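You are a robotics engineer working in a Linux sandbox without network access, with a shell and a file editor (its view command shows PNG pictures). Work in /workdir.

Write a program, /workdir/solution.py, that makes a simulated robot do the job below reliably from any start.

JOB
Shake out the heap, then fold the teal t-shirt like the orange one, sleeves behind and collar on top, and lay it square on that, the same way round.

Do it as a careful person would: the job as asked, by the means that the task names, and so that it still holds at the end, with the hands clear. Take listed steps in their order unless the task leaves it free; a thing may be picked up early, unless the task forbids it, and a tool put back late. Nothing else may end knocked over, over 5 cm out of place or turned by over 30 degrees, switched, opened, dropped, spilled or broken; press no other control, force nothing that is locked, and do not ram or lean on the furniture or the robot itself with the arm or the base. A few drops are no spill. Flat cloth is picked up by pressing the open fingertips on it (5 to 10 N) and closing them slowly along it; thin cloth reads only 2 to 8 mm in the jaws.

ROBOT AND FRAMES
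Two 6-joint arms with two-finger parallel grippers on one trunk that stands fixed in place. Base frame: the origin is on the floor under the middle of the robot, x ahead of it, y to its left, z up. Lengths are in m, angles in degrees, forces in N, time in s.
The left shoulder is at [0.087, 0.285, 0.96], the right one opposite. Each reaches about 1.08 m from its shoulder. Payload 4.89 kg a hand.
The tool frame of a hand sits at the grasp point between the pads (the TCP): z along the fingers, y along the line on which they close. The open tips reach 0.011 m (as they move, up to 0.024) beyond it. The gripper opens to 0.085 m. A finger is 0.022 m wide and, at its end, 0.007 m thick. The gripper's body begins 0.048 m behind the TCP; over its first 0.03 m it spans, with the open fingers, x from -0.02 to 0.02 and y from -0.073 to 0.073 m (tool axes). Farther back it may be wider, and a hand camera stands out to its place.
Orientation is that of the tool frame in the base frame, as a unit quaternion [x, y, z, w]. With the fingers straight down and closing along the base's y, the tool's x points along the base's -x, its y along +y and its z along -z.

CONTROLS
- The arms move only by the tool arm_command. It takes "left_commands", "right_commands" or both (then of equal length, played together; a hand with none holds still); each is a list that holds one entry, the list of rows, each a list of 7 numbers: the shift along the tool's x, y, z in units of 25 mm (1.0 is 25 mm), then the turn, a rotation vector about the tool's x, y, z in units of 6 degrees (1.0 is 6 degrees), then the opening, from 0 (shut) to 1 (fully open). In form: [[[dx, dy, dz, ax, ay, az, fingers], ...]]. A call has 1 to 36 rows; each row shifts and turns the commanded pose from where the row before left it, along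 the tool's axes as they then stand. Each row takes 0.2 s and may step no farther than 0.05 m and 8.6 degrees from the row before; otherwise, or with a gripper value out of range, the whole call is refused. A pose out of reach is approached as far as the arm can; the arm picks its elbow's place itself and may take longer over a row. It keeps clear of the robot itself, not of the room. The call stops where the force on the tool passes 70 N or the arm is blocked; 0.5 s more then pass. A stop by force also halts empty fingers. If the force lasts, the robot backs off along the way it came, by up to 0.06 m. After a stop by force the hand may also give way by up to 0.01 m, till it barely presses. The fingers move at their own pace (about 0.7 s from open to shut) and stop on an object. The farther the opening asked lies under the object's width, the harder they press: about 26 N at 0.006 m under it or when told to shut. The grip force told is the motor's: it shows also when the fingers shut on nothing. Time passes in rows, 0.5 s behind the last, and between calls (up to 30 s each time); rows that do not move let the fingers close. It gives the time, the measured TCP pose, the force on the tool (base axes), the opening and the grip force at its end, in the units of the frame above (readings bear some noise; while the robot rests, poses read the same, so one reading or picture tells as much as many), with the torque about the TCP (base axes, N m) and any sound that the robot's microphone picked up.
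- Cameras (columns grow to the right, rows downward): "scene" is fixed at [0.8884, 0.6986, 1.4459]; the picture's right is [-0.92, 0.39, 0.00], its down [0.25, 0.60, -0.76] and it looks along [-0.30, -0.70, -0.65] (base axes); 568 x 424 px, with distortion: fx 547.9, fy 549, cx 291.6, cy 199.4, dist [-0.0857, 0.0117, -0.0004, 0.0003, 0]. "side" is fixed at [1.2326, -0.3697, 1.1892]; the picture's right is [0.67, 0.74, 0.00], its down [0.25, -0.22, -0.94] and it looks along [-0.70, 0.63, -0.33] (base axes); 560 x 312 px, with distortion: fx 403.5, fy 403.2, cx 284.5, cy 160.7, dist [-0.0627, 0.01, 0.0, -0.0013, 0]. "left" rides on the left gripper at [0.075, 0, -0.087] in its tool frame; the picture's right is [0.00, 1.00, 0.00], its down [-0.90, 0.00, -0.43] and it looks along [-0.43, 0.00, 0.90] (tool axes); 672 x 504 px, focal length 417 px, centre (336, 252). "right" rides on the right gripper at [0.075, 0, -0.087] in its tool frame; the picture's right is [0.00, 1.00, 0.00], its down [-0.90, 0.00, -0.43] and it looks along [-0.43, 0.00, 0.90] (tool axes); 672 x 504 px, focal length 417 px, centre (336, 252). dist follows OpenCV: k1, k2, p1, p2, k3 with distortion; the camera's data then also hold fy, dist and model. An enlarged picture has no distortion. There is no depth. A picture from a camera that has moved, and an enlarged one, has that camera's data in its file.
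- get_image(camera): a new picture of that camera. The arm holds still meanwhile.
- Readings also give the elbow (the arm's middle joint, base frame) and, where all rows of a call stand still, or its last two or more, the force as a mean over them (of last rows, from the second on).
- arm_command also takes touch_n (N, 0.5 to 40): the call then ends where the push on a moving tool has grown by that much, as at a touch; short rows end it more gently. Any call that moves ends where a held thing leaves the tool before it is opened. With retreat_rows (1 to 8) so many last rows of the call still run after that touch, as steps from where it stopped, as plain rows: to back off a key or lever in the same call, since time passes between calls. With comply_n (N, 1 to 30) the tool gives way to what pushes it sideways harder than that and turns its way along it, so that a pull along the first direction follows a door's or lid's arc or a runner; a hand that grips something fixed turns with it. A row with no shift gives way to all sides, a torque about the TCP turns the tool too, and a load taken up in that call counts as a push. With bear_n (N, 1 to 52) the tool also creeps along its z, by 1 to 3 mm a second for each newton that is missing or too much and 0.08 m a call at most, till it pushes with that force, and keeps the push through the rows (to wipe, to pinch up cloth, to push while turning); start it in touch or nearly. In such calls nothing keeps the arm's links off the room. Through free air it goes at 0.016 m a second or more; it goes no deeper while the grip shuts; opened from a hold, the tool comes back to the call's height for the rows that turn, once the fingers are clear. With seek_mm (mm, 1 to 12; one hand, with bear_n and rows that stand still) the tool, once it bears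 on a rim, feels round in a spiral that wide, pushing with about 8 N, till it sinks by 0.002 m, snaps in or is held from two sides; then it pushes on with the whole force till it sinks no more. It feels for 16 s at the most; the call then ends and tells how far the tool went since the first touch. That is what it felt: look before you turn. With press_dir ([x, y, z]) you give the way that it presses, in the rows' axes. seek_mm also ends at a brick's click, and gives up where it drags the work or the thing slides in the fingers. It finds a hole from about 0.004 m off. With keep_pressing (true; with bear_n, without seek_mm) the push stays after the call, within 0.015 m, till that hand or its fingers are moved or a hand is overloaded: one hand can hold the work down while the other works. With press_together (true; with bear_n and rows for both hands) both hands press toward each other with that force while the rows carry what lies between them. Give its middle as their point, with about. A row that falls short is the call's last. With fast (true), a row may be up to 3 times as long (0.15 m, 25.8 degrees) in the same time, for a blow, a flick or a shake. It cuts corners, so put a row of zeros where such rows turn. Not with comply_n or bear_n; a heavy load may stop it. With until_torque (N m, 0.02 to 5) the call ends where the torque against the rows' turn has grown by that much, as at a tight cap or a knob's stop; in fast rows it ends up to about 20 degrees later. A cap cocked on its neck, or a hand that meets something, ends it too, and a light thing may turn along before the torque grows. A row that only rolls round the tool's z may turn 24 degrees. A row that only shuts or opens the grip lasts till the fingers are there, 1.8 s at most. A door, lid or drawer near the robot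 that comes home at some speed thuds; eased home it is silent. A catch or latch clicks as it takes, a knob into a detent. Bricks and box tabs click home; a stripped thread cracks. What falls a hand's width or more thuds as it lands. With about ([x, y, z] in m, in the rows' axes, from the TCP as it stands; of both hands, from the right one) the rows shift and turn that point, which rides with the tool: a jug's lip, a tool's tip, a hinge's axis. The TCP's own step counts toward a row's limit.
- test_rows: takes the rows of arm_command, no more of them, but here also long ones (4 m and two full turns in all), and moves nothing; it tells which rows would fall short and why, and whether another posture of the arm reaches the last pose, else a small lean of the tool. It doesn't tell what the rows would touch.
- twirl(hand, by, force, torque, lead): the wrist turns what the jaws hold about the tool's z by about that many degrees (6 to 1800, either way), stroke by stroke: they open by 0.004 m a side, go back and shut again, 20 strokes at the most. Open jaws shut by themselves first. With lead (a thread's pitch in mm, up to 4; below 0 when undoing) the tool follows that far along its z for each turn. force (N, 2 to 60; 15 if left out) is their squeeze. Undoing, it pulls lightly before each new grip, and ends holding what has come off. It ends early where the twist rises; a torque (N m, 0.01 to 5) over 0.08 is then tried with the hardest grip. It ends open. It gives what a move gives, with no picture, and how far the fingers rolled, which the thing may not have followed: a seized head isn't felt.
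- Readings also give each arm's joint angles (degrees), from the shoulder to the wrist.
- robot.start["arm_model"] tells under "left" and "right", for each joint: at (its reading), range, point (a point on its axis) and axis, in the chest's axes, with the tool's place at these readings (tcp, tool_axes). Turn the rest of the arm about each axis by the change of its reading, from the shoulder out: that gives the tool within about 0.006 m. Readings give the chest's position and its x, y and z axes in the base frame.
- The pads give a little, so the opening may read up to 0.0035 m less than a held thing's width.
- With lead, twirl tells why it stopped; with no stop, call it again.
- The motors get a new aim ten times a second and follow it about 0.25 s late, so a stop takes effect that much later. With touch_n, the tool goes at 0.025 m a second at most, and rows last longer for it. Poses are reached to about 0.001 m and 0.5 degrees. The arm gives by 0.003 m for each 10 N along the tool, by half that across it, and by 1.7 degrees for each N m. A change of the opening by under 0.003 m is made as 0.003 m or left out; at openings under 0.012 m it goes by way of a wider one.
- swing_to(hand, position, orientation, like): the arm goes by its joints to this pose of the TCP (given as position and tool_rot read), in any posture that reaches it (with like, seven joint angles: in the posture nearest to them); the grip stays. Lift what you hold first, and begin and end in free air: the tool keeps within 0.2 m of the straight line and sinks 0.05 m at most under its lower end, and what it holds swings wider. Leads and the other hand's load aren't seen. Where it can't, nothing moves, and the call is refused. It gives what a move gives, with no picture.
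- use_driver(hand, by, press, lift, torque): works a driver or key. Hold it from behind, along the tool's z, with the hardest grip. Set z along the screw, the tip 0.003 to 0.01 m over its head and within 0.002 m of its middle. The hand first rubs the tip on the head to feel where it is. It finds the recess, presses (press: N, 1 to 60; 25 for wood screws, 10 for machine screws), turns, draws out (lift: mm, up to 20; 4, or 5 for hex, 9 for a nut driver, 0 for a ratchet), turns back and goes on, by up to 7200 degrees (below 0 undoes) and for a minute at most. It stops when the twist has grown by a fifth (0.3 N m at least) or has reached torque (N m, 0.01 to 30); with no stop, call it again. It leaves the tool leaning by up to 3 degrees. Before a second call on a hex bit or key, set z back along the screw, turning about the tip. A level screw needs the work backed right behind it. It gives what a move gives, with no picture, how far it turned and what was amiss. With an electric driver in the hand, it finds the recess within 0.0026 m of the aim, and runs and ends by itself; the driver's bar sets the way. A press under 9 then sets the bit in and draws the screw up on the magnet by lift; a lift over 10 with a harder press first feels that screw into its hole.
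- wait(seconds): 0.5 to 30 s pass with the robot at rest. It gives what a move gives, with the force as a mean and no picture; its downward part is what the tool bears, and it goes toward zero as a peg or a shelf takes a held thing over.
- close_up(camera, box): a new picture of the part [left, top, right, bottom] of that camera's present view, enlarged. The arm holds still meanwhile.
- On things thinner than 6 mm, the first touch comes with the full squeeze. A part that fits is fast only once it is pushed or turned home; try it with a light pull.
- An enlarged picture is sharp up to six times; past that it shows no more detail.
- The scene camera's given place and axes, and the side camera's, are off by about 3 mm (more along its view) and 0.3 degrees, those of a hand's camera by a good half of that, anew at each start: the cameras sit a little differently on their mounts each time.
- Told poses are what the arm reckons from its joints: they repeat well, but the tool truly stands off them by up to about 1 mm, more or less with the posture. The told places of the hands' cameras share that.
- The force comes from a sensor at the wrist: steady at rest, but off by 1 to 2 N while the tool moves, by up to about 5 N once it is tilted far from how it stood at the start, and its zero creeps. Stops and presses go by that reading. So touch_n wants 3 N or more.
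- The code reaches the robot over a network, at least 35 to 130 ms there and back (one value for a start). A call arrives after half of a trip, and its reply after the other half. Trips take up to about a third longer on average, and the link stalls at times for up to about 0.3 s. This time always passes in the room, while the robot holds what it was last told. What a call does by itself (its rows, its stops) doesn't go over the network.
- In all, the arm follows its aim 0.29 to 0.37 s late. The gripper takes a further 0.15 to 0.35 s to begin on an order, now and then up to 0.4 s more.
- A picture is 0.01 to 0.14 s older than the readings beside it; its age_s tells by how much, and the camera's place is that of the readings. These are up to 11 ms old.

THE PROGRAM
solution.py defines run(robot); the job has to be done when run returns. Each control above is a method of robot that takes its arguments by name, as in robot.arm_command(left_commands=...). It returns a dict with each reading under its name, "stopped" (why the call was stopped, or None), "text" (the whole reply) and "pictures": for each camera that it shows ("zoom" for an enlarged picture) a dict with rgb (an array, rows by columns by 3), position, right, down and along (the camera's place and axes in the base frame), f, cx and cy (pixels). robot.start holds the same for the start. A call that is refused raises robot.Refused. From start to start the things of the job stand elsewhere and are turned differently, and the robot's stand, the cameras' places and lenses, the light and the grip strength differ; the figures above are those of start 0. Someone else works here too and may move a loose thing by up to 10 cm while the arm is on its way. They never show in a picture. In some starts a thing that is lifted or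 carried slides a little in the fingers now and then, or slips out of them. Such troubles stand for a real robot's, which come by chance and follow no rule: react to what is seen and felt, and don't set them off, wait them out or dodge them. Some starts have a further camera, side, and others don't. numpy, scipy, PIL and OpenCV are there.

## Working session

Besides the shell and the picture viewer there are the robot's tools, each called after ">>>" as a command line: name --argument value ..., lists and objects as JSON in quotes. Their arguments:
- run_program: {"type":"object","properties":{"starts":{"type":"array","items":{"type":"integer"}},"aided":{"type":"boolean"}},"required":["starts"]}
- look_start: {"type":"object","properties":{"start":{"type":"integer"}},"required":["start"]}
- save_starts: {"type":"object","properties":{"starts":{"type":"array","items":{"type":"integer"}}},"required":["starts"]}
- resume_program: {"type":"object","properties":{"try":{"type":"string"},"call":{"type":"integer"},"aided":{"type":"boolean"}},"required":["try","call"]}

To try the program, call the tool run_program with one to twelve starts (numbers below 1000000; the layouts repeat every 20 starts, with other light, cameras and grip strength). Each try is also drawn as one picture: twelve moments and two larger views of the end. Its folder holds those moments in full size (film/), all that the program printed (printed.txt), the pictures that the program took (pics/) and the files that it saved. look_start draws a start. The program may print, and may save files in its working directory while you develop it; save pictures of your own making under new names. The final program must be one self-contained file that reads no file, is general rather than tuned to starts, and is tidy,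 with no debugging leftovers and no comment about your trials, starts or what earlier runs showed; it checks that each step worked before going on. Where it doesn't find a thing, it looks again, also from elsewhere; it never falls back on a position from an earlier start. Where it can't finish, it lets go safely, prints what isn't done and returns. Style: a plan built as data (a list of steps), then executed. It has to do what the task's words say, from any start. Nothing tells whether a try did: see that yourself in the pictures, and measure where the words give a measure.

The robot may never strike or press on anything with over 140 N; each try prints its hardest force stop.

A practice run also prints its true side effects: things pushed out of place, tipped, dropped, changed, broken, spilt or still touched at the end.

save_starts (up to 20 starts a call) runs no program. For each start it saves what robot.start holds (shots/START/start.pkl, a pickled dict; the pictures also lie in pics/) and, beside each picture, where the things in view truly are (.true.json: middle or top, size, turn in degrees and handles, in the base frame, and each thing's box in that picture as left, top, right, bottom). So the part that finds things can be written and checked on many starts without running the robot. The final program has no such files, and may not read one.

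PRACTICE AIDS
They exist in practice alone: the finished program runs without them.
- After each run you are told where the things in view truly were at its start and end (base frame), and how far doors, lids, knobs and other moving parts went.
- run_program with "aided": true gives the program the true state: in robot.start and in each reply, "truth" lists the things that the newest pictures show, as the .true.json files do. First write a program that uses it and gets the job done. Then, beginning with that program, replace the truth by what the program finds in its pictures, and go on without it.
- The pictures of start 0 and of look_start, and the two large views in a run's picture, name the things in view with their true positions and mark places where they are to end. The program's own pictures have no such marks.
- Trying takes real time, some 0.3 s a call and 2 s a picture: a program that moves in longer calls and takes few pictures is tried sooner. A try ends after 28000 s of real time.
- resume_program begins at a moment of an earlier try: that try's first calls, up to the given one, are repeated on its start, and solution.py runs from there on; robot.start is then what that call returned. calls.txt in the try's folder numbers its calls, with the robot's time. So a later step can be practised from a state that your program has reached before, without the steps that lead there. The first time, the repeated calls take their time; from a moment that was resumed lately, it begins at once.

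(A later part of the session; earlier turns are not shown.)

>>> run_program --starts '[41,42,44,45,47,49,50,51,53,55,58,59]' --aided false

```text
start 41: the program ran to its end; ended at 316 s after 137 calls; force stops 0; side effects: none; picture: runs/024_start41/film.png
truly, at the start (base frame, m): teal t-shirt middle [0.781, 0.22, 0.775], its own corners (two of the hem, then the upper outer ends) [[0.862, 0.215, 0.742], [0.786, 0.197, 0.741], [0.764, 0.318, 0.741], [0.842, 0.147, 0.744]], the middle of its top edge [0.69, 0.273, 0.741], 17% lying open; green lead plug middle [0.633, -0.169, 0.746], turned -1.0 degrees; white lead plug middle [0.669, -0.219, 0.746], turned -1.0 degrees; red lead plug middle [0.705, -0.239, 0.746], turned -1.0 degrees; blue lead plug middle [0.777, -0.269, 0.746], turned -1.0 degrees; black lead plug middle [0.741, -0.329, 0.746], turned -1.0 degrees; folded orange t-shirt middle [0.777, 0.54, 0.775], turned -96.0 degrees
truly, at the end (base frame, m): teal t-shirt middle [0.764, 0.531, 0.799], its own corners (two of the hem, then the upper outer ends) [[0.867, 0.605, 0.79], [0.852, 0.441, 0.8], [0.798, 0.557, 0.796], [0.789, 0.516, 0.79]], the middle of its top edge [0.885, 0.529, 0.787], 29% lying open; green lead plug middle [0.633, -0.169, 0.746], turned -1.0 degrees; white lead plug middle [0.669, -0.219, 0.746], turned -1.0 degrees; red lead plug middle [0.705, -0.239, 0.746], turned -1.0 degrees; black lead plug middle [0.741, -0.329, 0.746], turned -1.0 degrees; blue lead plug middle [0.777, -0.269, 0.746], turned -1.0 degrees
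Could not fold the other side behind: the shirt does not lie flat on its chest
Done: the teal shirt lies folded on the orange one.

start 42: the program ran to its end; ended at 405 s after 154 calls; force stops 0; side effects: none; picture: runs/024_start42/film.png
truly, at the start (base frame, m): teal t-shirt middle [0.799, 0.24, 0.775], its own corners (two of the hem, then the upper outer ends) [[0.718, 0.245, 0.742], [0.794, 0.263, 0.741], [0.816, 0.142, 0.741], [0.738, 0.313, 0.744]], the middle of its top edge [0.89, 0.187, 0.741], 17% lying open; green lead plug middle [0.633, -0.169, 0.746], turned -1.0 degrees; white lead plug middle [0.669, -0.219, 0.746], turned -1.0 degrees; red lead plug middle [0.705, -0.239, 0.746], turned -1.0 degrees; blue lead plug middle [0.777, -0.269, 0.746], turned -1.0 degrees; black lead plug middle [0.741, -0.329, 0.746], turned -1.0 degrees
truly, at the end (base frame, m): teal t-shirt middle [0.759, 0.627, 0.799], its own corners (two of the hem, then the upper outer ends) [[0.848, 0.702, 0.795], [0.864, 0.614, 0.792], [0.769, 0.677, 0.814], [0.78, 0.637, 0.79]], the middle of its top edge [0.859, 0.66, 0.814], 26% lying open; green lead plug middle [0.633, -0.169, 0.746], turned -1.0 degrees; white lead plug middle [0.669, -0.219, 0.746], turned -1.0 degrees; red lead plug middle [0.705, -0.239, 0.746], turned -1.0 degrees; black lead plug middle [0.741, -0.329, 0.746], turned -1.0 degrees; blue lead plug middle [0.777, -0.269, 0.746], turned -1.0 degrees
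Done: the teal shirt lies folded on the orange one.

start 44: the program ran to its end; ended at 210 s after 93 calls; force stops 0; side effects: none; picture: runs/024_start44/film.png
truly, at the start (base frame, m): teal t-shirt middle [0.781, 0.22, 0.775], its own corners (two of the hem, then the upper outer ends) [[0.862, 0.215, 0.742], [0.786, 0.197, 0.741], [0.764, 0.318, 0.741], [0.842, 0.147, 0.744]], the middle of its top edge [0.69, 0.273, 0.741], 17% lying open; green lead plug middle [0.633, -0.169, 0.746], turned -1.0 degrees; white lead plug middle [0.669, -0.219, 0.746], turned -1.0 degrees; red lead plug middle [0.705, -0.239, 0.746], turned -1.0 degrees; blue lead plug middle [0.777, -0.269, 0.746], turned -1.0 degrees; black lead plug middle [0.741, -0.329, 0.746], turned -1.0 degrees
truly, at the end (base frame, m): teal t-shirt middle [0.774, 0.577, 0.798], its own corners (two of the hem, then the upper outer ends) [[0.901, 0.598, 0.8], [0.874, 0.51, 0.8], [0.82, 0.62, 0.811], [0.779, 0.573, 0.798]], the middle of its top edge [0.88, 0.534, 0.797], 26% lying open; green lead plug middle [0.633, -0.169, 0.746], turned -1.0 degrees; white lead plug middle [0.669, -0.219, 0.746], turned -1.0 degrees; red lead plug middle [0.705, -0.239, 0.746], turned -1.0 degrees; black lead plug middle [0.741, -0.329, 0.746], turned -1.0 degrees; blue lead plug middle [0.777, -0.269, 0.746], turned -1.0 degrees
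Done: the teal shirt lies folded on the orange one.

start 45: the program ran to its end; ended at 323 s after 128 calls; force stops 0; side effects: none; picture: runs/024_start45/film.png
truly, at the start (base frame, m): teal t-shirt middle [0.799, 0.24, 0.775], its own corners (two of the hem, then the upper outer ends) [[0.718, 0.245, 0.742], [0.794, 0.263, 0.741], [0.816, 0.142, 0.741], [0.738, 0.313, 0.744]], the middle of its top edge [0.89, 0.187, 0.741], 17% lying open; green lead plug middle [0.633, -0.169, 0.746], turned -1.0 degrees; white lead plug middle [0.669, -0.219, 0.746], turned -1.0 degrees; red lead plug middle [0.705, -0.239, 0.746], turned -1.0 degrees; blue lead plug middle [0.777, -0.269, 0.746], turned -1.0 degrees; black lead plug middle [0.741, -0.329, 0.746], turned -1.0 degrees; folded orange t-shirt middle [0.766, 0.626, 0.775], turned -81.0 degrees; folded grey t-shirt middle [0.769, 0.63, 0.754], turned -83.0 degrees; laundry tray middle [0.77, 0.627, 0.746], turned -82.0 degrees
truly, at the end (base frame, m): teal t-shirt middle [0.741, 0.628, 0.801], its own corners (two of the hem, then the upper outer ends) [[0.827, 0.679, 0.798], [0.837, 0.593, 0.792], [0.77, 0.683, 0.814], [0.774, 0.63, 0.797]], the middle of its top edge [0.852, 0.64, 0.788], 25% lying open; green lead plug middle [0.633, -0.169, 0.746], turned -1.0 degrees; white lead plug middle [0.669, -0.219, 0.746], turned -1.0 degrees; red lead plug middle [0.705, -0.239, 0.746], turned -1.0 degrees; black lead plug middle [0.741, -0.329, 0.746], turned -1.0 degrees; blue lead plug middle [0.777, -0.269, 0.746], turned -1.0 degrees
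Done: the teal shirt lies folded on the orange one.

start 47: the program ran to its end; ended at 308 s after 128 calls; force stops 0; side effects: none; picture: runs/024_start47/film.png
truly, at the start (base frame, m): teal t-shirt middle [0.799, 0.24, 0.775], its own corners (two of the hem, then the upper outer ends) [[0.718, 0.245, 0.742], [0.794, 0.263, 0.741], [0.816, 0.142, 0.741], [0.738, 0.313, 0.744]], the middle of its top edge [0.89, 0.187, 0.741], 17% lying open; green lead plug middle [0.633, -0.169, 0.746], turned -1.0 degrees; white lead plug middle [0.669, -0.219, 0.746], turned -1.0 degrees; red lead plug middle [0.705, -0.239, 0.746], turned -1.0 degrees; blue lead plug middle [0.777, -0.269, 0.746], turned -1.0 degrees; black lead plug middle [0.741, -0.329, 0.746], turned -1.0 degrees
truly, at the end (base frame, m): teal t-shirt middle [0.766, 0.641, 0.804], its own corners (two of the hem, then the upper outer ends) [[0.892, 0.631, 0.787], [0.68, 0.593, 0.787], [0.741, 0.62, 0.825], [0.778, 0.628, 0.786]], the middle of its top edge [0.877, 0.574, 0.79], 27% lying open; green lead plug middle [0.633, -0.169, 0.746], turned -1.0 degrees; white lead plug middle [0.669, -0.219, 0.746], turned -1.0 degrees; red lead plug middle [0.705, -0.239, 0.746], turned -1.0 degrees; black lead plug middle [0.741, -0.329, 0.746], turned -1.0 degrees; blue lead plug middle [0.777, -0.269, 0.746], turned -1.0 degrees
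Done: the teal shirt lies folded on the orange one.

start 49: the program ran to its end; ended at 399 s after 162 calls; force stops 0; side effects: none; picture: runs/024_start49/film.png
truly, at the start (base frame, m): teal t-shirt middle [0.799, 0.24, 0.775], its own corners (two of the hem, then the upper outer ends) [[0.718, 0.245, 0.742], [0.794, 0.263, 0.741], [0.816, 0.142, 0.741], [0.738, 0.313, 0.744]], the middle of its top edge [0.89, 0.187, 0.741], 17% lying open; green lead plug middle [0.633, -0.169, 0.746], turned -1.0 degrees; white lead plug middle [0.669, -0.219, 0.746], turned -1.0 degrees; red lead plug middle [0.705, -0.239, 0.746], turned -1.0 degrees; blue lead plug middle [0.777, -0.269, 0.746], turned -1.0 degrees; black lead plug middle [0.741, -0.329, 0.746], turned -1.0 degrees; folded orange t-shirt middle [0.79, 0.661, 0.775], turned -99.0 degrees; folded grey t-shirt middle [0.794, 0.664, 0.754], turned -101.0 degrees; laundry tray middle [0.795, 0.661, 0.746], turned -100.0 degrees
truly, at the end (base frame, m): teal t-shirt middle [0.774, 0.656, 0.799], its own corners (two of the hem, then the upper outer ends) [[0.886, 0.697, 0.799], [0.861, 0.574, 0.789], [0.812, 0.693, 0.804], [0.763, 0.653, 0.79]], the middle of its top edge [0.895, 0.641, 0.789], 27% lying open; green lead plug middle [0.633, -0.169, 0.746], turned -1.0 degrees; white lead plug middle [0.669, -0.219, 0.746], turned -1.0 degrees; red lead plug middle [0.705, -0.239, 0.746], turned -1.0 degrees; black lead plug middle [0.741, -0.329, 0.746], turned -1.0 degrees; blue lead plug middle [0.777, -0.269, 0.746], turned -1.0 degrees
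Could not spread it flat: the far sleeve does not lie free
Done: the teal shirt lies folded on the orange one.

start 50: the program ran to its end; ended at 211 s after 93 calls; force stops 0; side effects: none; picture: runs/024_start50/film.png
truly, at the start (base frame, m): teal t-shirt middle [0.781, 0.22, 0.775], its own corners (two of the hem, then the upper outer ends) [[0.862, 0.215, 0.742], [0.786, 0.197, 0.741], [0.764, 0.318, 0.741], [0.842, 0.147, 0.744]], the middle of its top edge [0.69, 0.273, 0.741], 17% lying open; folded orange t-shirt middle [0.808, 0.568, 0.775], turned -99.0 degrees; green lead plug middle [0.633, -0.169, 0.746], turned -1.0 degrees; folded grey t-shirt middle [0.812, 0.571, 0.754], turned -101.0 degrees; laundry tray middle [0.812, 0.568, 0.746], turned -100.0 degrees; white lead plug middle [0.669, -0.219, 0.746], turned -1.0 degrees; red lead plug middle [0.705, -0.239, 0.746], turned -1.0 degrees
truly, at the end (base frame, m): teal t-shirt middle [0.792, 0.571, 0.799], its own corners (two of the hem, then the upper outer ends) [[0.9, 0.589, 0.796], [0.899, 0.526, 0.791], [0.847, 0.613, 0.805], [0.823, 0.562, 0.79]], the middle of its top edge [0.913, 0.545, 0.787], 27% lying open; green lead plug middle [0.633, -0.169, 0.746], turned -1.0 degrees; white lead plug middle [0.669, -0.219, 0.746], turned -1.0 degrees; red lead plug middle [0.705, -0.239, 0.746], turned -1.0 degrees; black lead plug middle [0.741, -0.329, 0.746], turned -1.0 degrees; blue lead plug middle [0.777, -0.269, 0.746], turned -1.0 degrees
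Done: the teal shirt lies folded on the orange one.

start 51: the program ran to its end; ended at 427 s after 172 calls; force stops 0; side effects: none; picture: runs/024_start51/film.png
truly, at the start (base frame, m): teal t-shirt middle [0.799, 0.24, 0.775], its own corners (two of the hem, then the upper outer ends) [[0.718, 0.245, 0.742], [0.794, 0.263, 0.741], [0.816, 0.142, 0.741], [0.738, 0.313, 0.744]], the middle of its top edge [0.89, 0.187, 0.741], 17% lying open; green lead plug middle [0.633, -0.169, 0.746], turned -1.0 degrees; white lead plug middle [0.669, -0.219, 0.746], turned -1.0 degrees; red lead plug middle [0.705, -0.239, 0.746], turned -1.0 degrees; blue lead plug middle [0.777, -0.269, 0.746], turned -1.0 degrees; folded orange t-shirt middle [0.786, 0.628, 0.775], turned -103.0 degrees; black lead plug middle [0.741, -0.329, 0.746], turned -1.0 degrees; folded grey t-shirt middle [0.79, 0.631, 0.754], turned -105.0 degrees; laundry tray middle [0.79, 0.628, 0.746], turned -104.0 degrees
truly, at the end (base frame, m): teal t-shirt middle [0.763, 0.628, 0.799], its own corners (two of the hem, then the upper outer ends) [[0.879, 0.643, 0.795], [0.852, 0.538, 0.789], [0.774, 0.666, 0.801], [0.777, 0.601, 0.79]], the middle of its top edge [0.871, 0.604, 0.794], 27% lying open; green lead plug middle [0.633, -0.169, 0.746], turned -1.0 degrees; white lead plug middle [0.669, -0.219, 0.746], turned -1.0 degrees; red lead plug middle [0.705, -0.239, 0.746], turned -1.0 degrees; black lead plug middle [0.741, -0.329, 0.746], turned -1.0 degrees; blue lead plug middle [0.777, -0.269, 0.746], turned -1.0 degrees
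Could not fold the other side behind: the far sleeve does not lie free
Done: the teal shirt lies folded on the orange one.

start 53: the program ran to its end; ended at 249 s after 102 calls; force stops 0; side effects: none; picture: runs/024_start53/film.png
truly, at the start (base frame, m): teal t-shirt middle [0.799, 0.24, 0.775], its own corners (two of the hem, then the upper outer ends) [[0.718, 0.245, 0.742], [0.794, 0.263, 0.741], [0.816, 0.142, 0.741], [0.738, 0.313, 0.744]], the middle of its top edge [0.89, 0.187, 0.741], 17% lying open; green lead plug middle [0.633, -0.169, 0.746], turned -1.0 degrees; white lead plug middle [0.669, -0.219, 0.746], turned -1.0 degrees; red lead plug middle [0.705, -0.239, 0.746], turned -1.0 degrees; folded orange t-shirt middle [0.758, 0.591, 0.775], turned -83.0 degrees; folded grey t-shirt middle [0.761, 0.595, 0.754], turned -85.0 degrees; laundry tray middle [0.762, 0.593, 0.746], turned -84.0 degrees; blue lead plug middle [0.777, -0.269, 0.746], turned -1.0 degrees; black lead plug middle [0.741, -0.329, 0.746], turned -1.0 degrees
truly, at the end (base frame, m): teal t-shirt middle [0.742, 0.585, 0.799], its own corners (two of the hem, then the upper outer ends) [[0.848, 0.657, 0.796], [0.845, 0.544, 0.792], [0.783, 0.632, 0.801], [0.717, 0.587, 0.79]], the middle of its top edge [0.863, 0.608, 0.791], 27% lying open; green lead plug middle [0.633, -0.169, 0.746], turned -1.0 degrees; white lead plug middle [0.669, -0.219, 0.746], turned -1.0 degrees; red lead plug middle [0.705, -0.239, 0.746], turned -1.0 degrees; black lead plug middle [0.741, -0.329, 0.746], turned -1.0 degrees; blue lead plug middle [0.777, -0.269, 0.746], turned -1.0 degrees
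Done: the teal shirt lies folded on the orange one.

start 55: the program ran to its end; ended at 241 s after 102 calls; force stops 0; side effects: none; picture: runs/024_start55/film.png
truly, at the start (base frame, m): teal t-shirt middle [0.799, 0.24, 0.775], its own corners (two of the hem, then the upper outer ends) [[0.718, 0.245, 0.742], [0.794, 0.263, 0.741], [0.816, 0.142, 0.741], [0.738, 0.313, 0.744]], the middle of its top edge [0.89, 0.187, 0.741], 17% lying open; green lead plug middle [0.633, -0.169, 0.746], turned -1.0 degrees; white lead plug middle [0.669, -0.219, 0.746], turned -1.0 degrees; red lead plug middle [0.705, -0.239, 0.746], turned -1.0 degrees; folded orange t-shirt middle [0.787, 0.584, 0.775], turned -100.0 degrees; blue lead plug middle [0.777, -0.269, 0.746], turned -1.0 degrees; folded grey t-shirt middle [0.791, 0.587, 0.754], turned -102.0 degrees; laundry tray middle [0.791, 0.584, 0.746], turned -101.0 degrees; black lead plug middle [0.741, -0.329, 0.746], turned -1.0 degrees
truly, at the end (base frame, m): teal t-shirt middle [0.766, 0.583, 0.799], its own corners (two of the hem, then the upper outer ends) [[0.881, 0.618, 0.799], [0.886, 0.537, 0.803], [0.79, 0.618, 0.814], [0.775, 0.636, 0.801]], the middle of its top edge [0.873, 0.562, 0.8], 26% lying open; green lead plug middle [0.633, -0.169, 0.746], turned -1.0 degrees; white lead plug middle [0.669, -0.219, 0.746], turned -1.0 degrees; red lead plug middle [0.705, -0.239, 0.746], turned -1.0 degrees; black lead plug middle [0.741, -0.329, 0.746], turned -1.0 degrees; blue lead plug middle [0.777, -0.269, 0.746], turned -1.0 degrees
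Done: the teal shirt lies folded on the orange one.

start 58: the program ran to its end; ended at 329 s after 137 calls; force stops 0; side effects: none; picture: runs/024_start58/film.png
truly, at the start (base frame, m): teal t-shirt middle [0.781, 0.22, 0.775], its own corners (two of the hem, then the upper outer ends) [[0.862, 0.215, 0.742], [0.786, 0.197, 0.741], [0.764, 0.318, 0.741], [0.842, 0.147, 0.744]], the middle of its top edge [0.69, 0.273, 0.741], 17% lying open; green lead plug middle [0.633, -0.169, 0.746], turned -1.0 degrees; white lead plug middle [0.669, -0.219, 0.746], turned -1.0 degrees; red lead plug middle [0.705, -0.239, 0.746], turned -1.0 degrees; blue lead plug middle [0.777, -0.269, 0.746], turned -1.0 degrees; black lead plug middle [0.741, -0.329, 0.746], turned -1.0 degrees; folded orange t-shirt middle [0.785, 0.611, 0.775], turned -108.0 degrees
truly, at the end (base frame, m): teal t-shirt middle [0.758, 0.625, 0.804], its own corners (two of the hem, then the upper outer ends) [[0.855, 0.622, 0.791], [0.702, 0.616, 0.787], [0.815, 0.642, 0.807], [0.768, 0.622, 0.786]], the middle of its top edge [0.88, 0.581, 0.789], 27% lying open; green lead plug middle [0.633, -0.169, 0.746], turned -1.0 degrees; white lead plug middle [0.669, -0.219, 0.746], turned -1.0 degrees; red lead plug middle [0.705, -0.239, 0.746], turned -1.0 degrees; black lead plug middle [0.741, -0.329, 0.746], turned -1.0 degrees; blue lead plug middle [0.777, -0.269, 0.746], turned -1.0 degrees
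Could not fold the other side behind: the shirt does not lie flat on its chest
Done: the teal shirt lies folded on the orange one.

start 59: the program ran to its end; ended at 253 s after 102 calls; force stops 0; side effects: none; picture: runs/024_start59/film.png
truly, at the start (base frame, m): teal t-shirt middle [0.799, 0.24, 0.775], its own corners (two of the hem, then the upper outer ends) [[0.718, 0.245, 0.742], [0.794, 0.263, 0.741], [0.816, 0.142, 0.741], [0.738, 0.313, 0.744]], the middle of its top edge [0.89, 0.187, 0.741], 17% lying open; folded orange t-shirt middle [0.803, 0.536, 0.775], turned -62.0 degrees; folded grey t-shirt middle [0.804, 0.541, 0.754], turned -63.0 degrees; green lead plug middle [0.633, -0.169, 0.746], turned -1.0 degrees; laundry tray middle [0.806, 0.538, 0.746], turned -63.0 degrees; white lead plug middle [0.669, -0.219, 0.746], turned -1.0 degrees; red lead plug middle [0.705, -0.239, 0.746], turned -1.0 degrees; blue lead plug middle [0.777, -0.269, 0.746], turned -1.0 degrees; black lead plug middle [0.741, -0.329, 0.746], turned -1.0 degrees
truly, at the end (base frame, m): teal t-shirt middle [0.773, 0.524, 0.8], its own corners (two of the hem, then the upper outer ends) [[0.84, 0.627, 0.791], [0.886, 0.514, 0.787], [0.788, 0.579, 0.804], [0.796, 0.514, 0.79]], the middle of its top edge [0.888, 0.57, 0.787], 28% lying open; green lead plug middle [0.633, -0.169, 0.746], turned -1.0 degrees; white lead plug middle [0.669, -0.219, 0.746], turned -1.0 degrees; red lead plug middle [0.705, -0.239, 0.746], turned -1.0 degrees; black lead plug middle [0.741, -0.329, 0.746], turned -1.0 degrees; blue lead plug middle [0.777, -0.269, 0.746], turned -1.0 degrees
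Done: the teal shirt lies folded on the orange one.
```

```bash
cd /workdir; S="41 42 44 45 47 49 50 51 53 55 58 59"; for s in $S; do echo "== $s"; grep -E "^    (result)" runs/024_start$s/log.txt | cut -c1-150; grep -E "^    pile" runs/024_start$s/log.txt | sed -n '1p;$p' | tr '\n' ' ';  grep "take_overhang |" runs/024_start$s/log.txt | tail -1 | cut -c1-120; done; python3 mine/r.py 024 see_folded:-3,see_folded:-1,check_result:-1 2 $S
```

```text
== 41
    result [-0.001, -0.005, 2.0, 0.233, 0.229, 0.978, 926.0, 0.096] [[0.117, 0.122], [0.116, 0.107]]
    pile [0.775, 0.539, -5.966, 0.044] 682     pile [0.774, 0.531, -6.119, 0.051] 789 121 289.6/3285 lay_on_pile.take_overhang | L 565,78,781 o7.6 F1,-1,1 | R 565,-103,781 o6.8 F-1,-2,1 
== 42
    result [0.002, -0.001, 7.5, 0.234, 0.212, 0.956, 938.0, 0.101] [[0.117, 0.116], [0.125, 0.104]]
    pile [0.762, 0.63, 11.006, 0.044] 738     pile [0.766, 0.627, 10.338, 0.046] 778 138 377.9/4009 lay_on_pile.take_overhang | L 566,73,781 o7.5 F4,0,2 | R 565,-89,781 o6.5 F-1,-2,0 
== 44
    result [-0.007, -0.0, 2.0, 0.232, 0.202, 0.982, 981.0, 0.111] [[0.123, 0.102], [0.109, 0.101]]
    pile [0.787, 0.576, -19.189, 0.043] 928     pile [0.788, 0.569, -20.129, 0.045] 795 77 181.1/2033 lay_on_pile.take_overhang | L 565,72,781 o7.0 F-1,0,1 | R 565,-84,782 o6.7 F2,2,1 
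== 45
    result [-0.011, 0.003, -3.0, 0.236, 0.204, 0.952, 912.0, 0.105] [[0.125, 0.1], [0.109, 0.106]]
    pile [0.76, 0.627, 8.123, 0.044] 768     pile [0.76, 0.626, 8.255, 0.043] 769 112 294.1/3334 lay_on_pile.take_overhang | L 565,73,781 o6.4 F-1,1,-2 | R 564,-82,781 o4.4 F-2,0,1 
== 47
    result [-0.005, 0.004, -1.0, 0.239, 0.212, 0.961, 989.0, 0.105] [[0.124, 0.101], [0.114, 0.11]]
    pile [0.783, 0.624, -26.555, 0.043] 640     pile [0.782, 0.614, -27.468, 0.047] 869 112 278.9/3057 lay_on_pile.take_overhang | L 566,68,782 o6.8 F-3,2,-1 | R 565,-100,781 o3.6 F-4,-2,1 
== 49
    result [0.0, 0.002, 0.0, 0.238, 0.212, 0.954, 895.0, 0.107] [[0.118, 0.103], [0.118, 0.107]]
    pile [0.783, 0.66, -9.8, 0.044] 707     pile [0.78, 0.651, -10.439, 0.047] 771 146 368.9/3826 lay_on_pile.take_overhang | L 565,71,782 o7.9 F0,0,1 | R 565,-86,781 o6.7 F0,-2,2 
== 50
    result [0.002, 0.004, -2.0, 0.239, 0.211, 0.948, 1035.0, 0.114] [[0.114, 0.103], [0.12, 0.108]]
    pile [0.8, 0.567, -9.408, 0.044] 882     pile [0.799, 0.563, -9.523, 0.047] 854 77 180.2/1936 lay_on_pile.take_overhang | L 566,70,782 o7.7 F-3,-1,1 | R 566,-94,781 o6.4 F-1,-1,-5 
== 51
    result [-0.009, 0.001, -4.0, 0.234, 0.215, 0.977, 907.0, 0.108] [[0.122, 0.107], [0.11, 0.112]]
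    pile [0.781, 0.627, -13.859, 0.044] 560     pile [0.78, 0.617, -11.093, 0.047] 778 156 397.8/4037 lay_on_pile.take_overhang | L 566,71,781 o7.5 F0,0,-2 | R 565,-110,782 o4.7 F-1,-2,4 
== 53
    result [0.001, -0.001, -1.5, 0.24, 0.214, 0.957, 933.0, 0.112] [[0.116, 0.107], [0.122, 0.106]]
    pile [0.756, 0.591, 6.298, 0.044] 612     pile [0.755, 0.583, 9.966, 0.048] 815 86 219.6/2520 lay_on_pile.take_overhang | L 566,76,781 o8.4 F-1,0,-1 | R 566,-93,781 o6.1 F-5,-1,1 
== 55
    result [-0.008, -0.004, 1.0, 0.236, 0.2, 0.986, 960.0, 0.119] [[0.126, 0.104], [0.109, 0.095]]
    pile [0.779, 0.586, -11.219, 0.044] 817     pile [0.78, 0.58, -11.679, 0.045] 811 86 214.4/2454 lay_on_pile.take_overhang | L 565,69,781 o7.7 F0,-1,2 | R 566,-90,781 o6.1 F0,-1,3 
== 58
    result [-0.011, 0.001, 2.5, 0.232, 0.214, 0.964, 1022.0, 0.105] [[0.129, 0.107], [0.105, 0.106]]
    pile [0.78, 0.611, -18.869, 0.044] 802     pile [0.78, 0.603, -18.368, 0.047] 860 121 301.7/3208 lay_on_pile.take_overhang | L 566,75,781 o4.9 F2,0,5 | R 566,-89,781 o3.8 F-2,-2,-2 
== 59
    result [-0.006, 0.003, -2.0, 0.229, 0.215, 0.961, 1029.0, 0.105] [[0.118, 0.106], [0.108, 0.108]]
    pile [0.799, 0.534, 26.881, 0.044] 579     pile [0.793, 0.526, 28.731, 0.047] 854 86 224.9/2707 lay_on_pile.take_overhang | L 565,68,781 o7.6 F1,-2,-4 | R 566,-95,782 o4.4 F-2,1,1 
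```

View /workdir/mine/m.png

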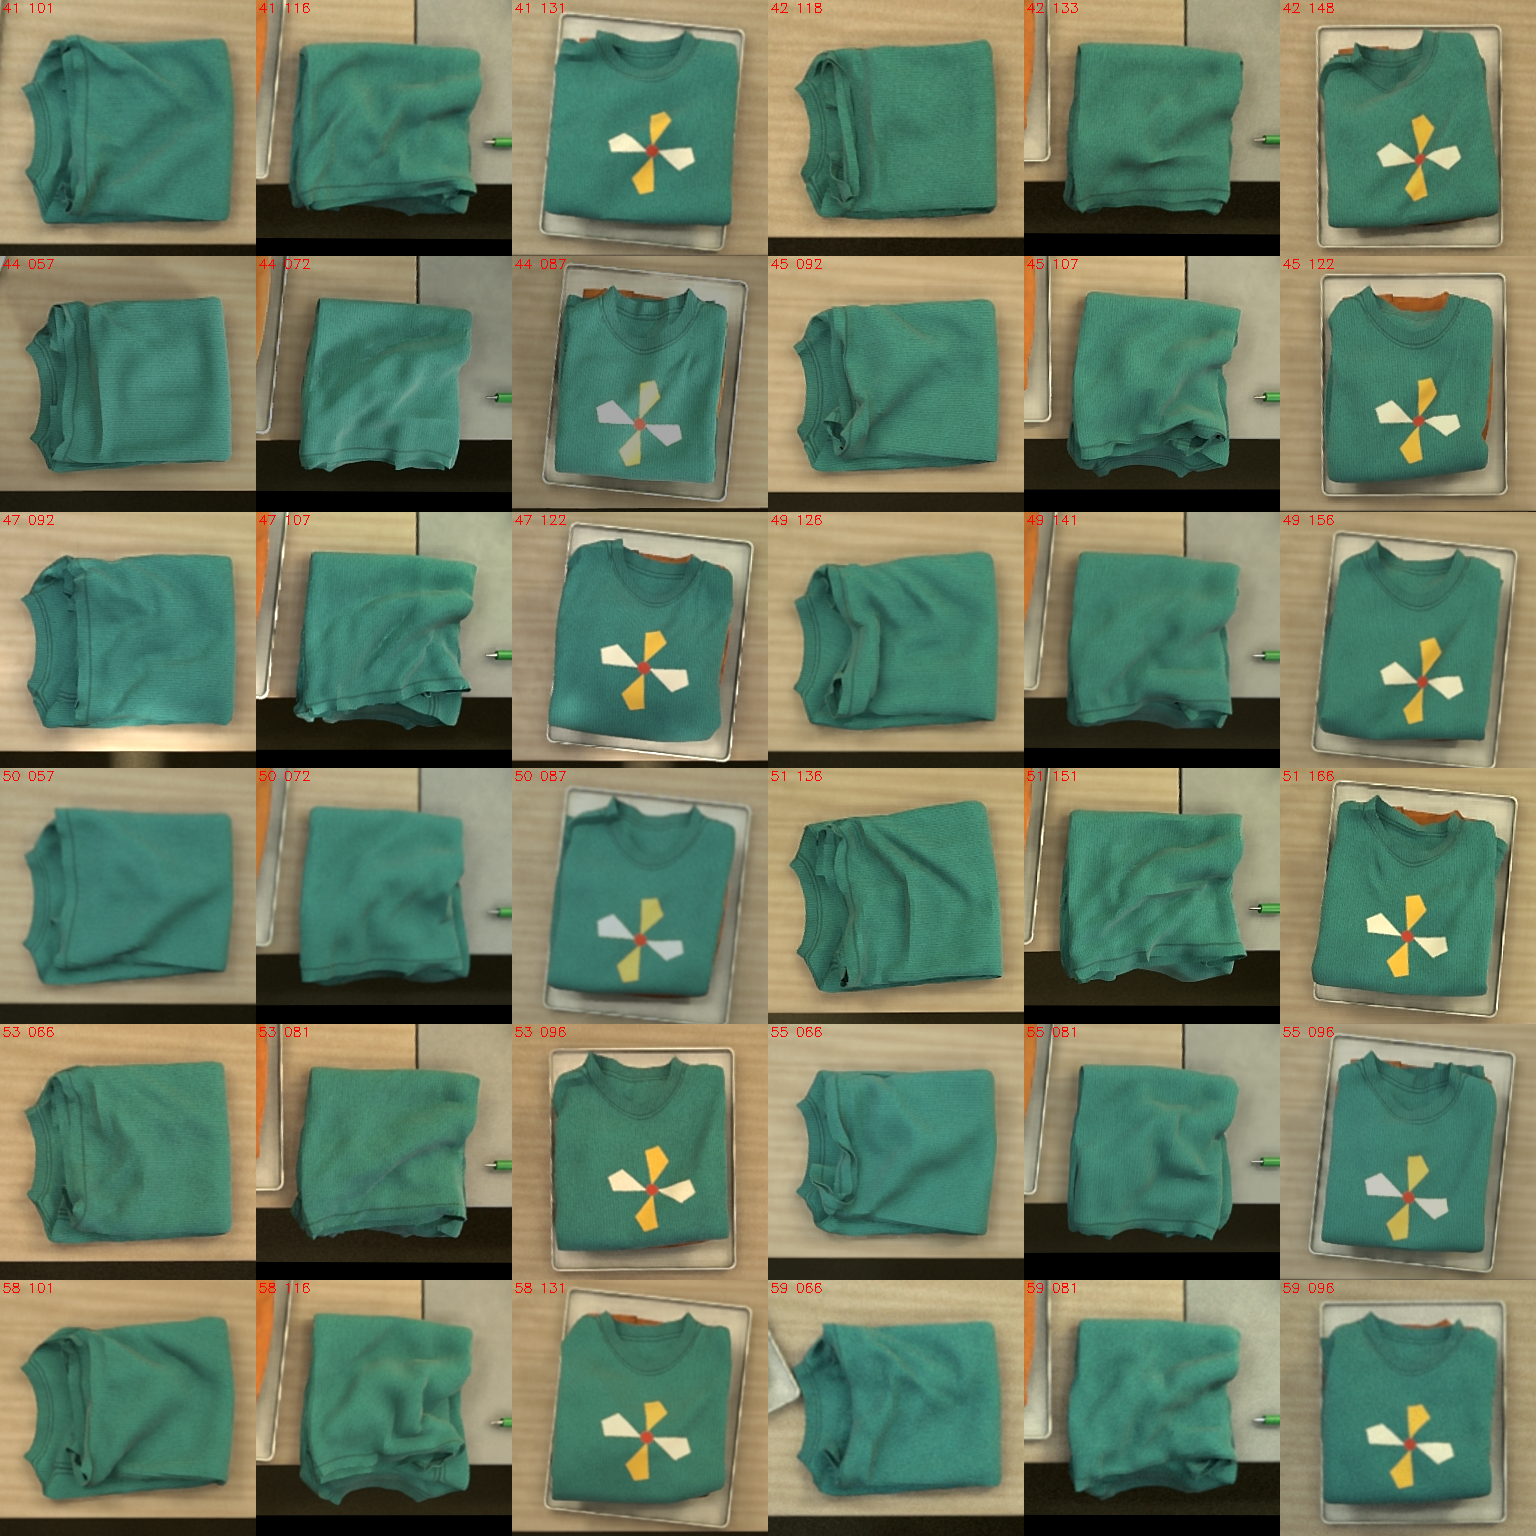

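View /workdir/runs/024_start42/film.png

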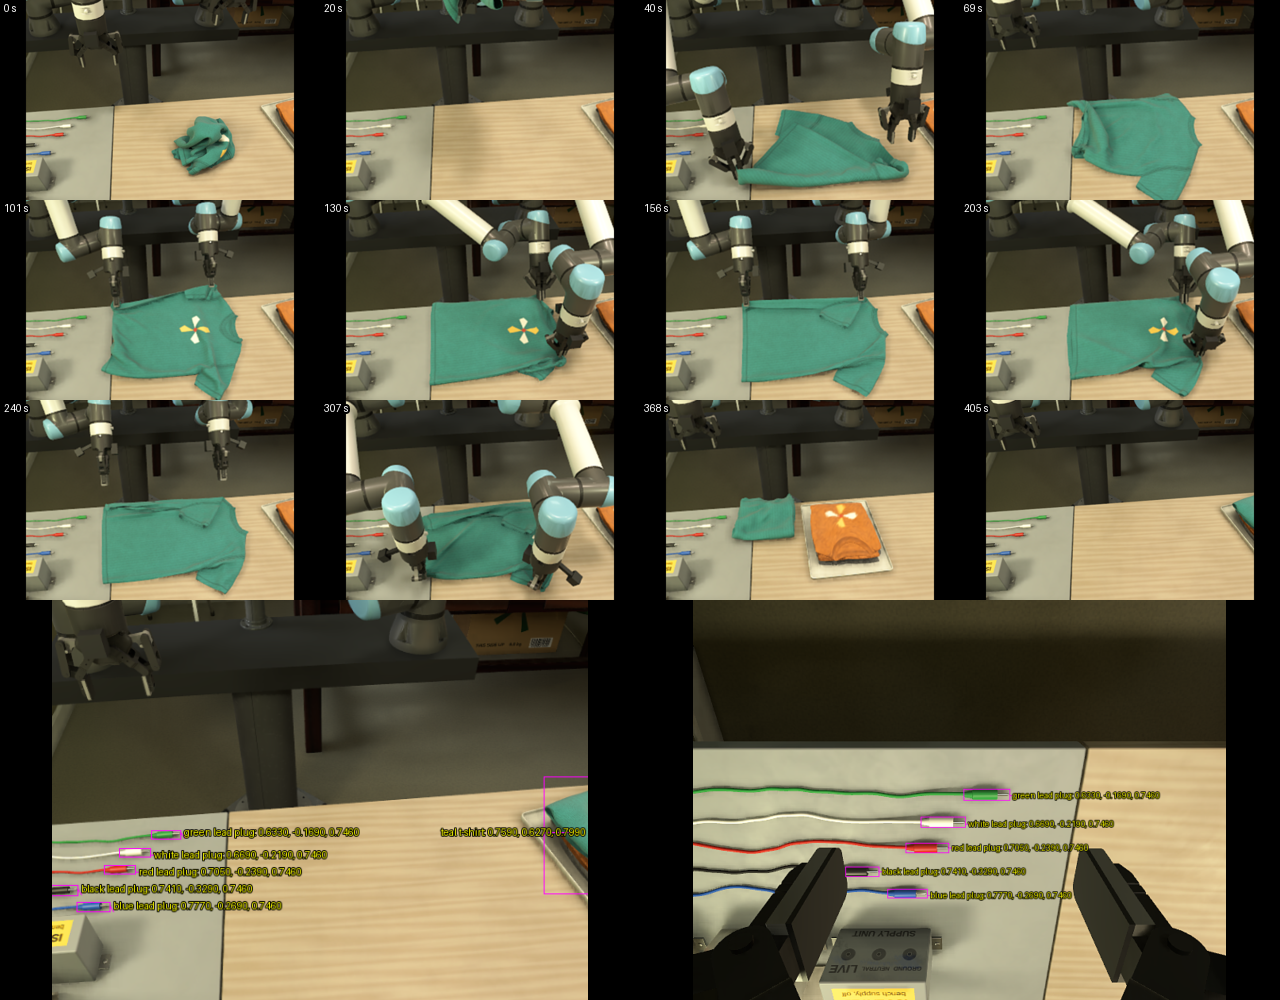

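```bash
cd /workdir && ls runs/024_start42/film runs/024_start42/pics | tail -30; ls runs/024_start42 | tail -22
```

```text
141_left.json
141_left.png
148_left.json
148_left.png
155_left.json
155_left.png
157_left.json
157_left.png
163_left.json
163_left.png
164_left.json
164_left.png
165_left.json
165_left.png
167_left.json
167_left.png
168_right.json
168_right.png
171_left.json
171_left.png
172_right.json
172_right.png
174_scene.json
174_scene.png
177_scene.json
177_scene.png
180_left.json
180_left.png
185_left.json
185_left.png
c135_lay_on_pile.take_overhang_left.png
c136_lay_on_pile.take_overhang_right.json
c136_lay_on_pile.take_overhang_right.png
c139_lay_on_pile.take_overhang_left.json
c139_lay_on_pile.take_overhang_left.png
c140_lay_on_pile.take_overhang_right.json
c140_lay_on_pile.take_overhang_right.png
c142_run.lay_on_pile_scene.json
c142_run.lay_on_pile_scene.png
c145_run.lay_on_pile_scene.json
c145_run.lay_on_pile_scene.png
c148_check_result.look_left.json
c148_check_result.look_left.png
c153_see_pile.look_left.json
c153_see_pile.look_left.png
calls.txt
film
film.png
log.txt
pics
printed.txt
solution.py
```

```bash
cd /workdir && python3 - <<'E'
import cv2,numpy as np,glob
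rows=[]
for s in (42,47,58,53,44):
    d=f'runs/024_start{s}/'
    sc=sorted(glob.glob(d+'c*lay_on_pile_scene.png'))[-2:]
    hand=sorted(glob.glob(d+'c*take_overhang_*.png'))[-4:]
    ims=[cv2.resize(cv2.imread(f),(300,225)) for f in (hand[0],hand[1])]+[cv2.resize(cv2.imread(sc[0])[60:360,60:460],(300,225)),cv2.resize(cv2.imread(sc[1])[180:420,200:520],(300,225))]
    f=sorted(glob.glob(d+'c*check_result*png'))[-1]; ims.append(cv2.resize(cv2.imread(f)[30:270,230:550],(300,225)))
    cv2.putText(ims[0],str(s),(2,14),0,.5,(0,255,255),1); rows.append(np.hstack(ims))
cv2.imwrite('mine/m.png',np.vstack(rows))
E
```

```text
(no output)
```

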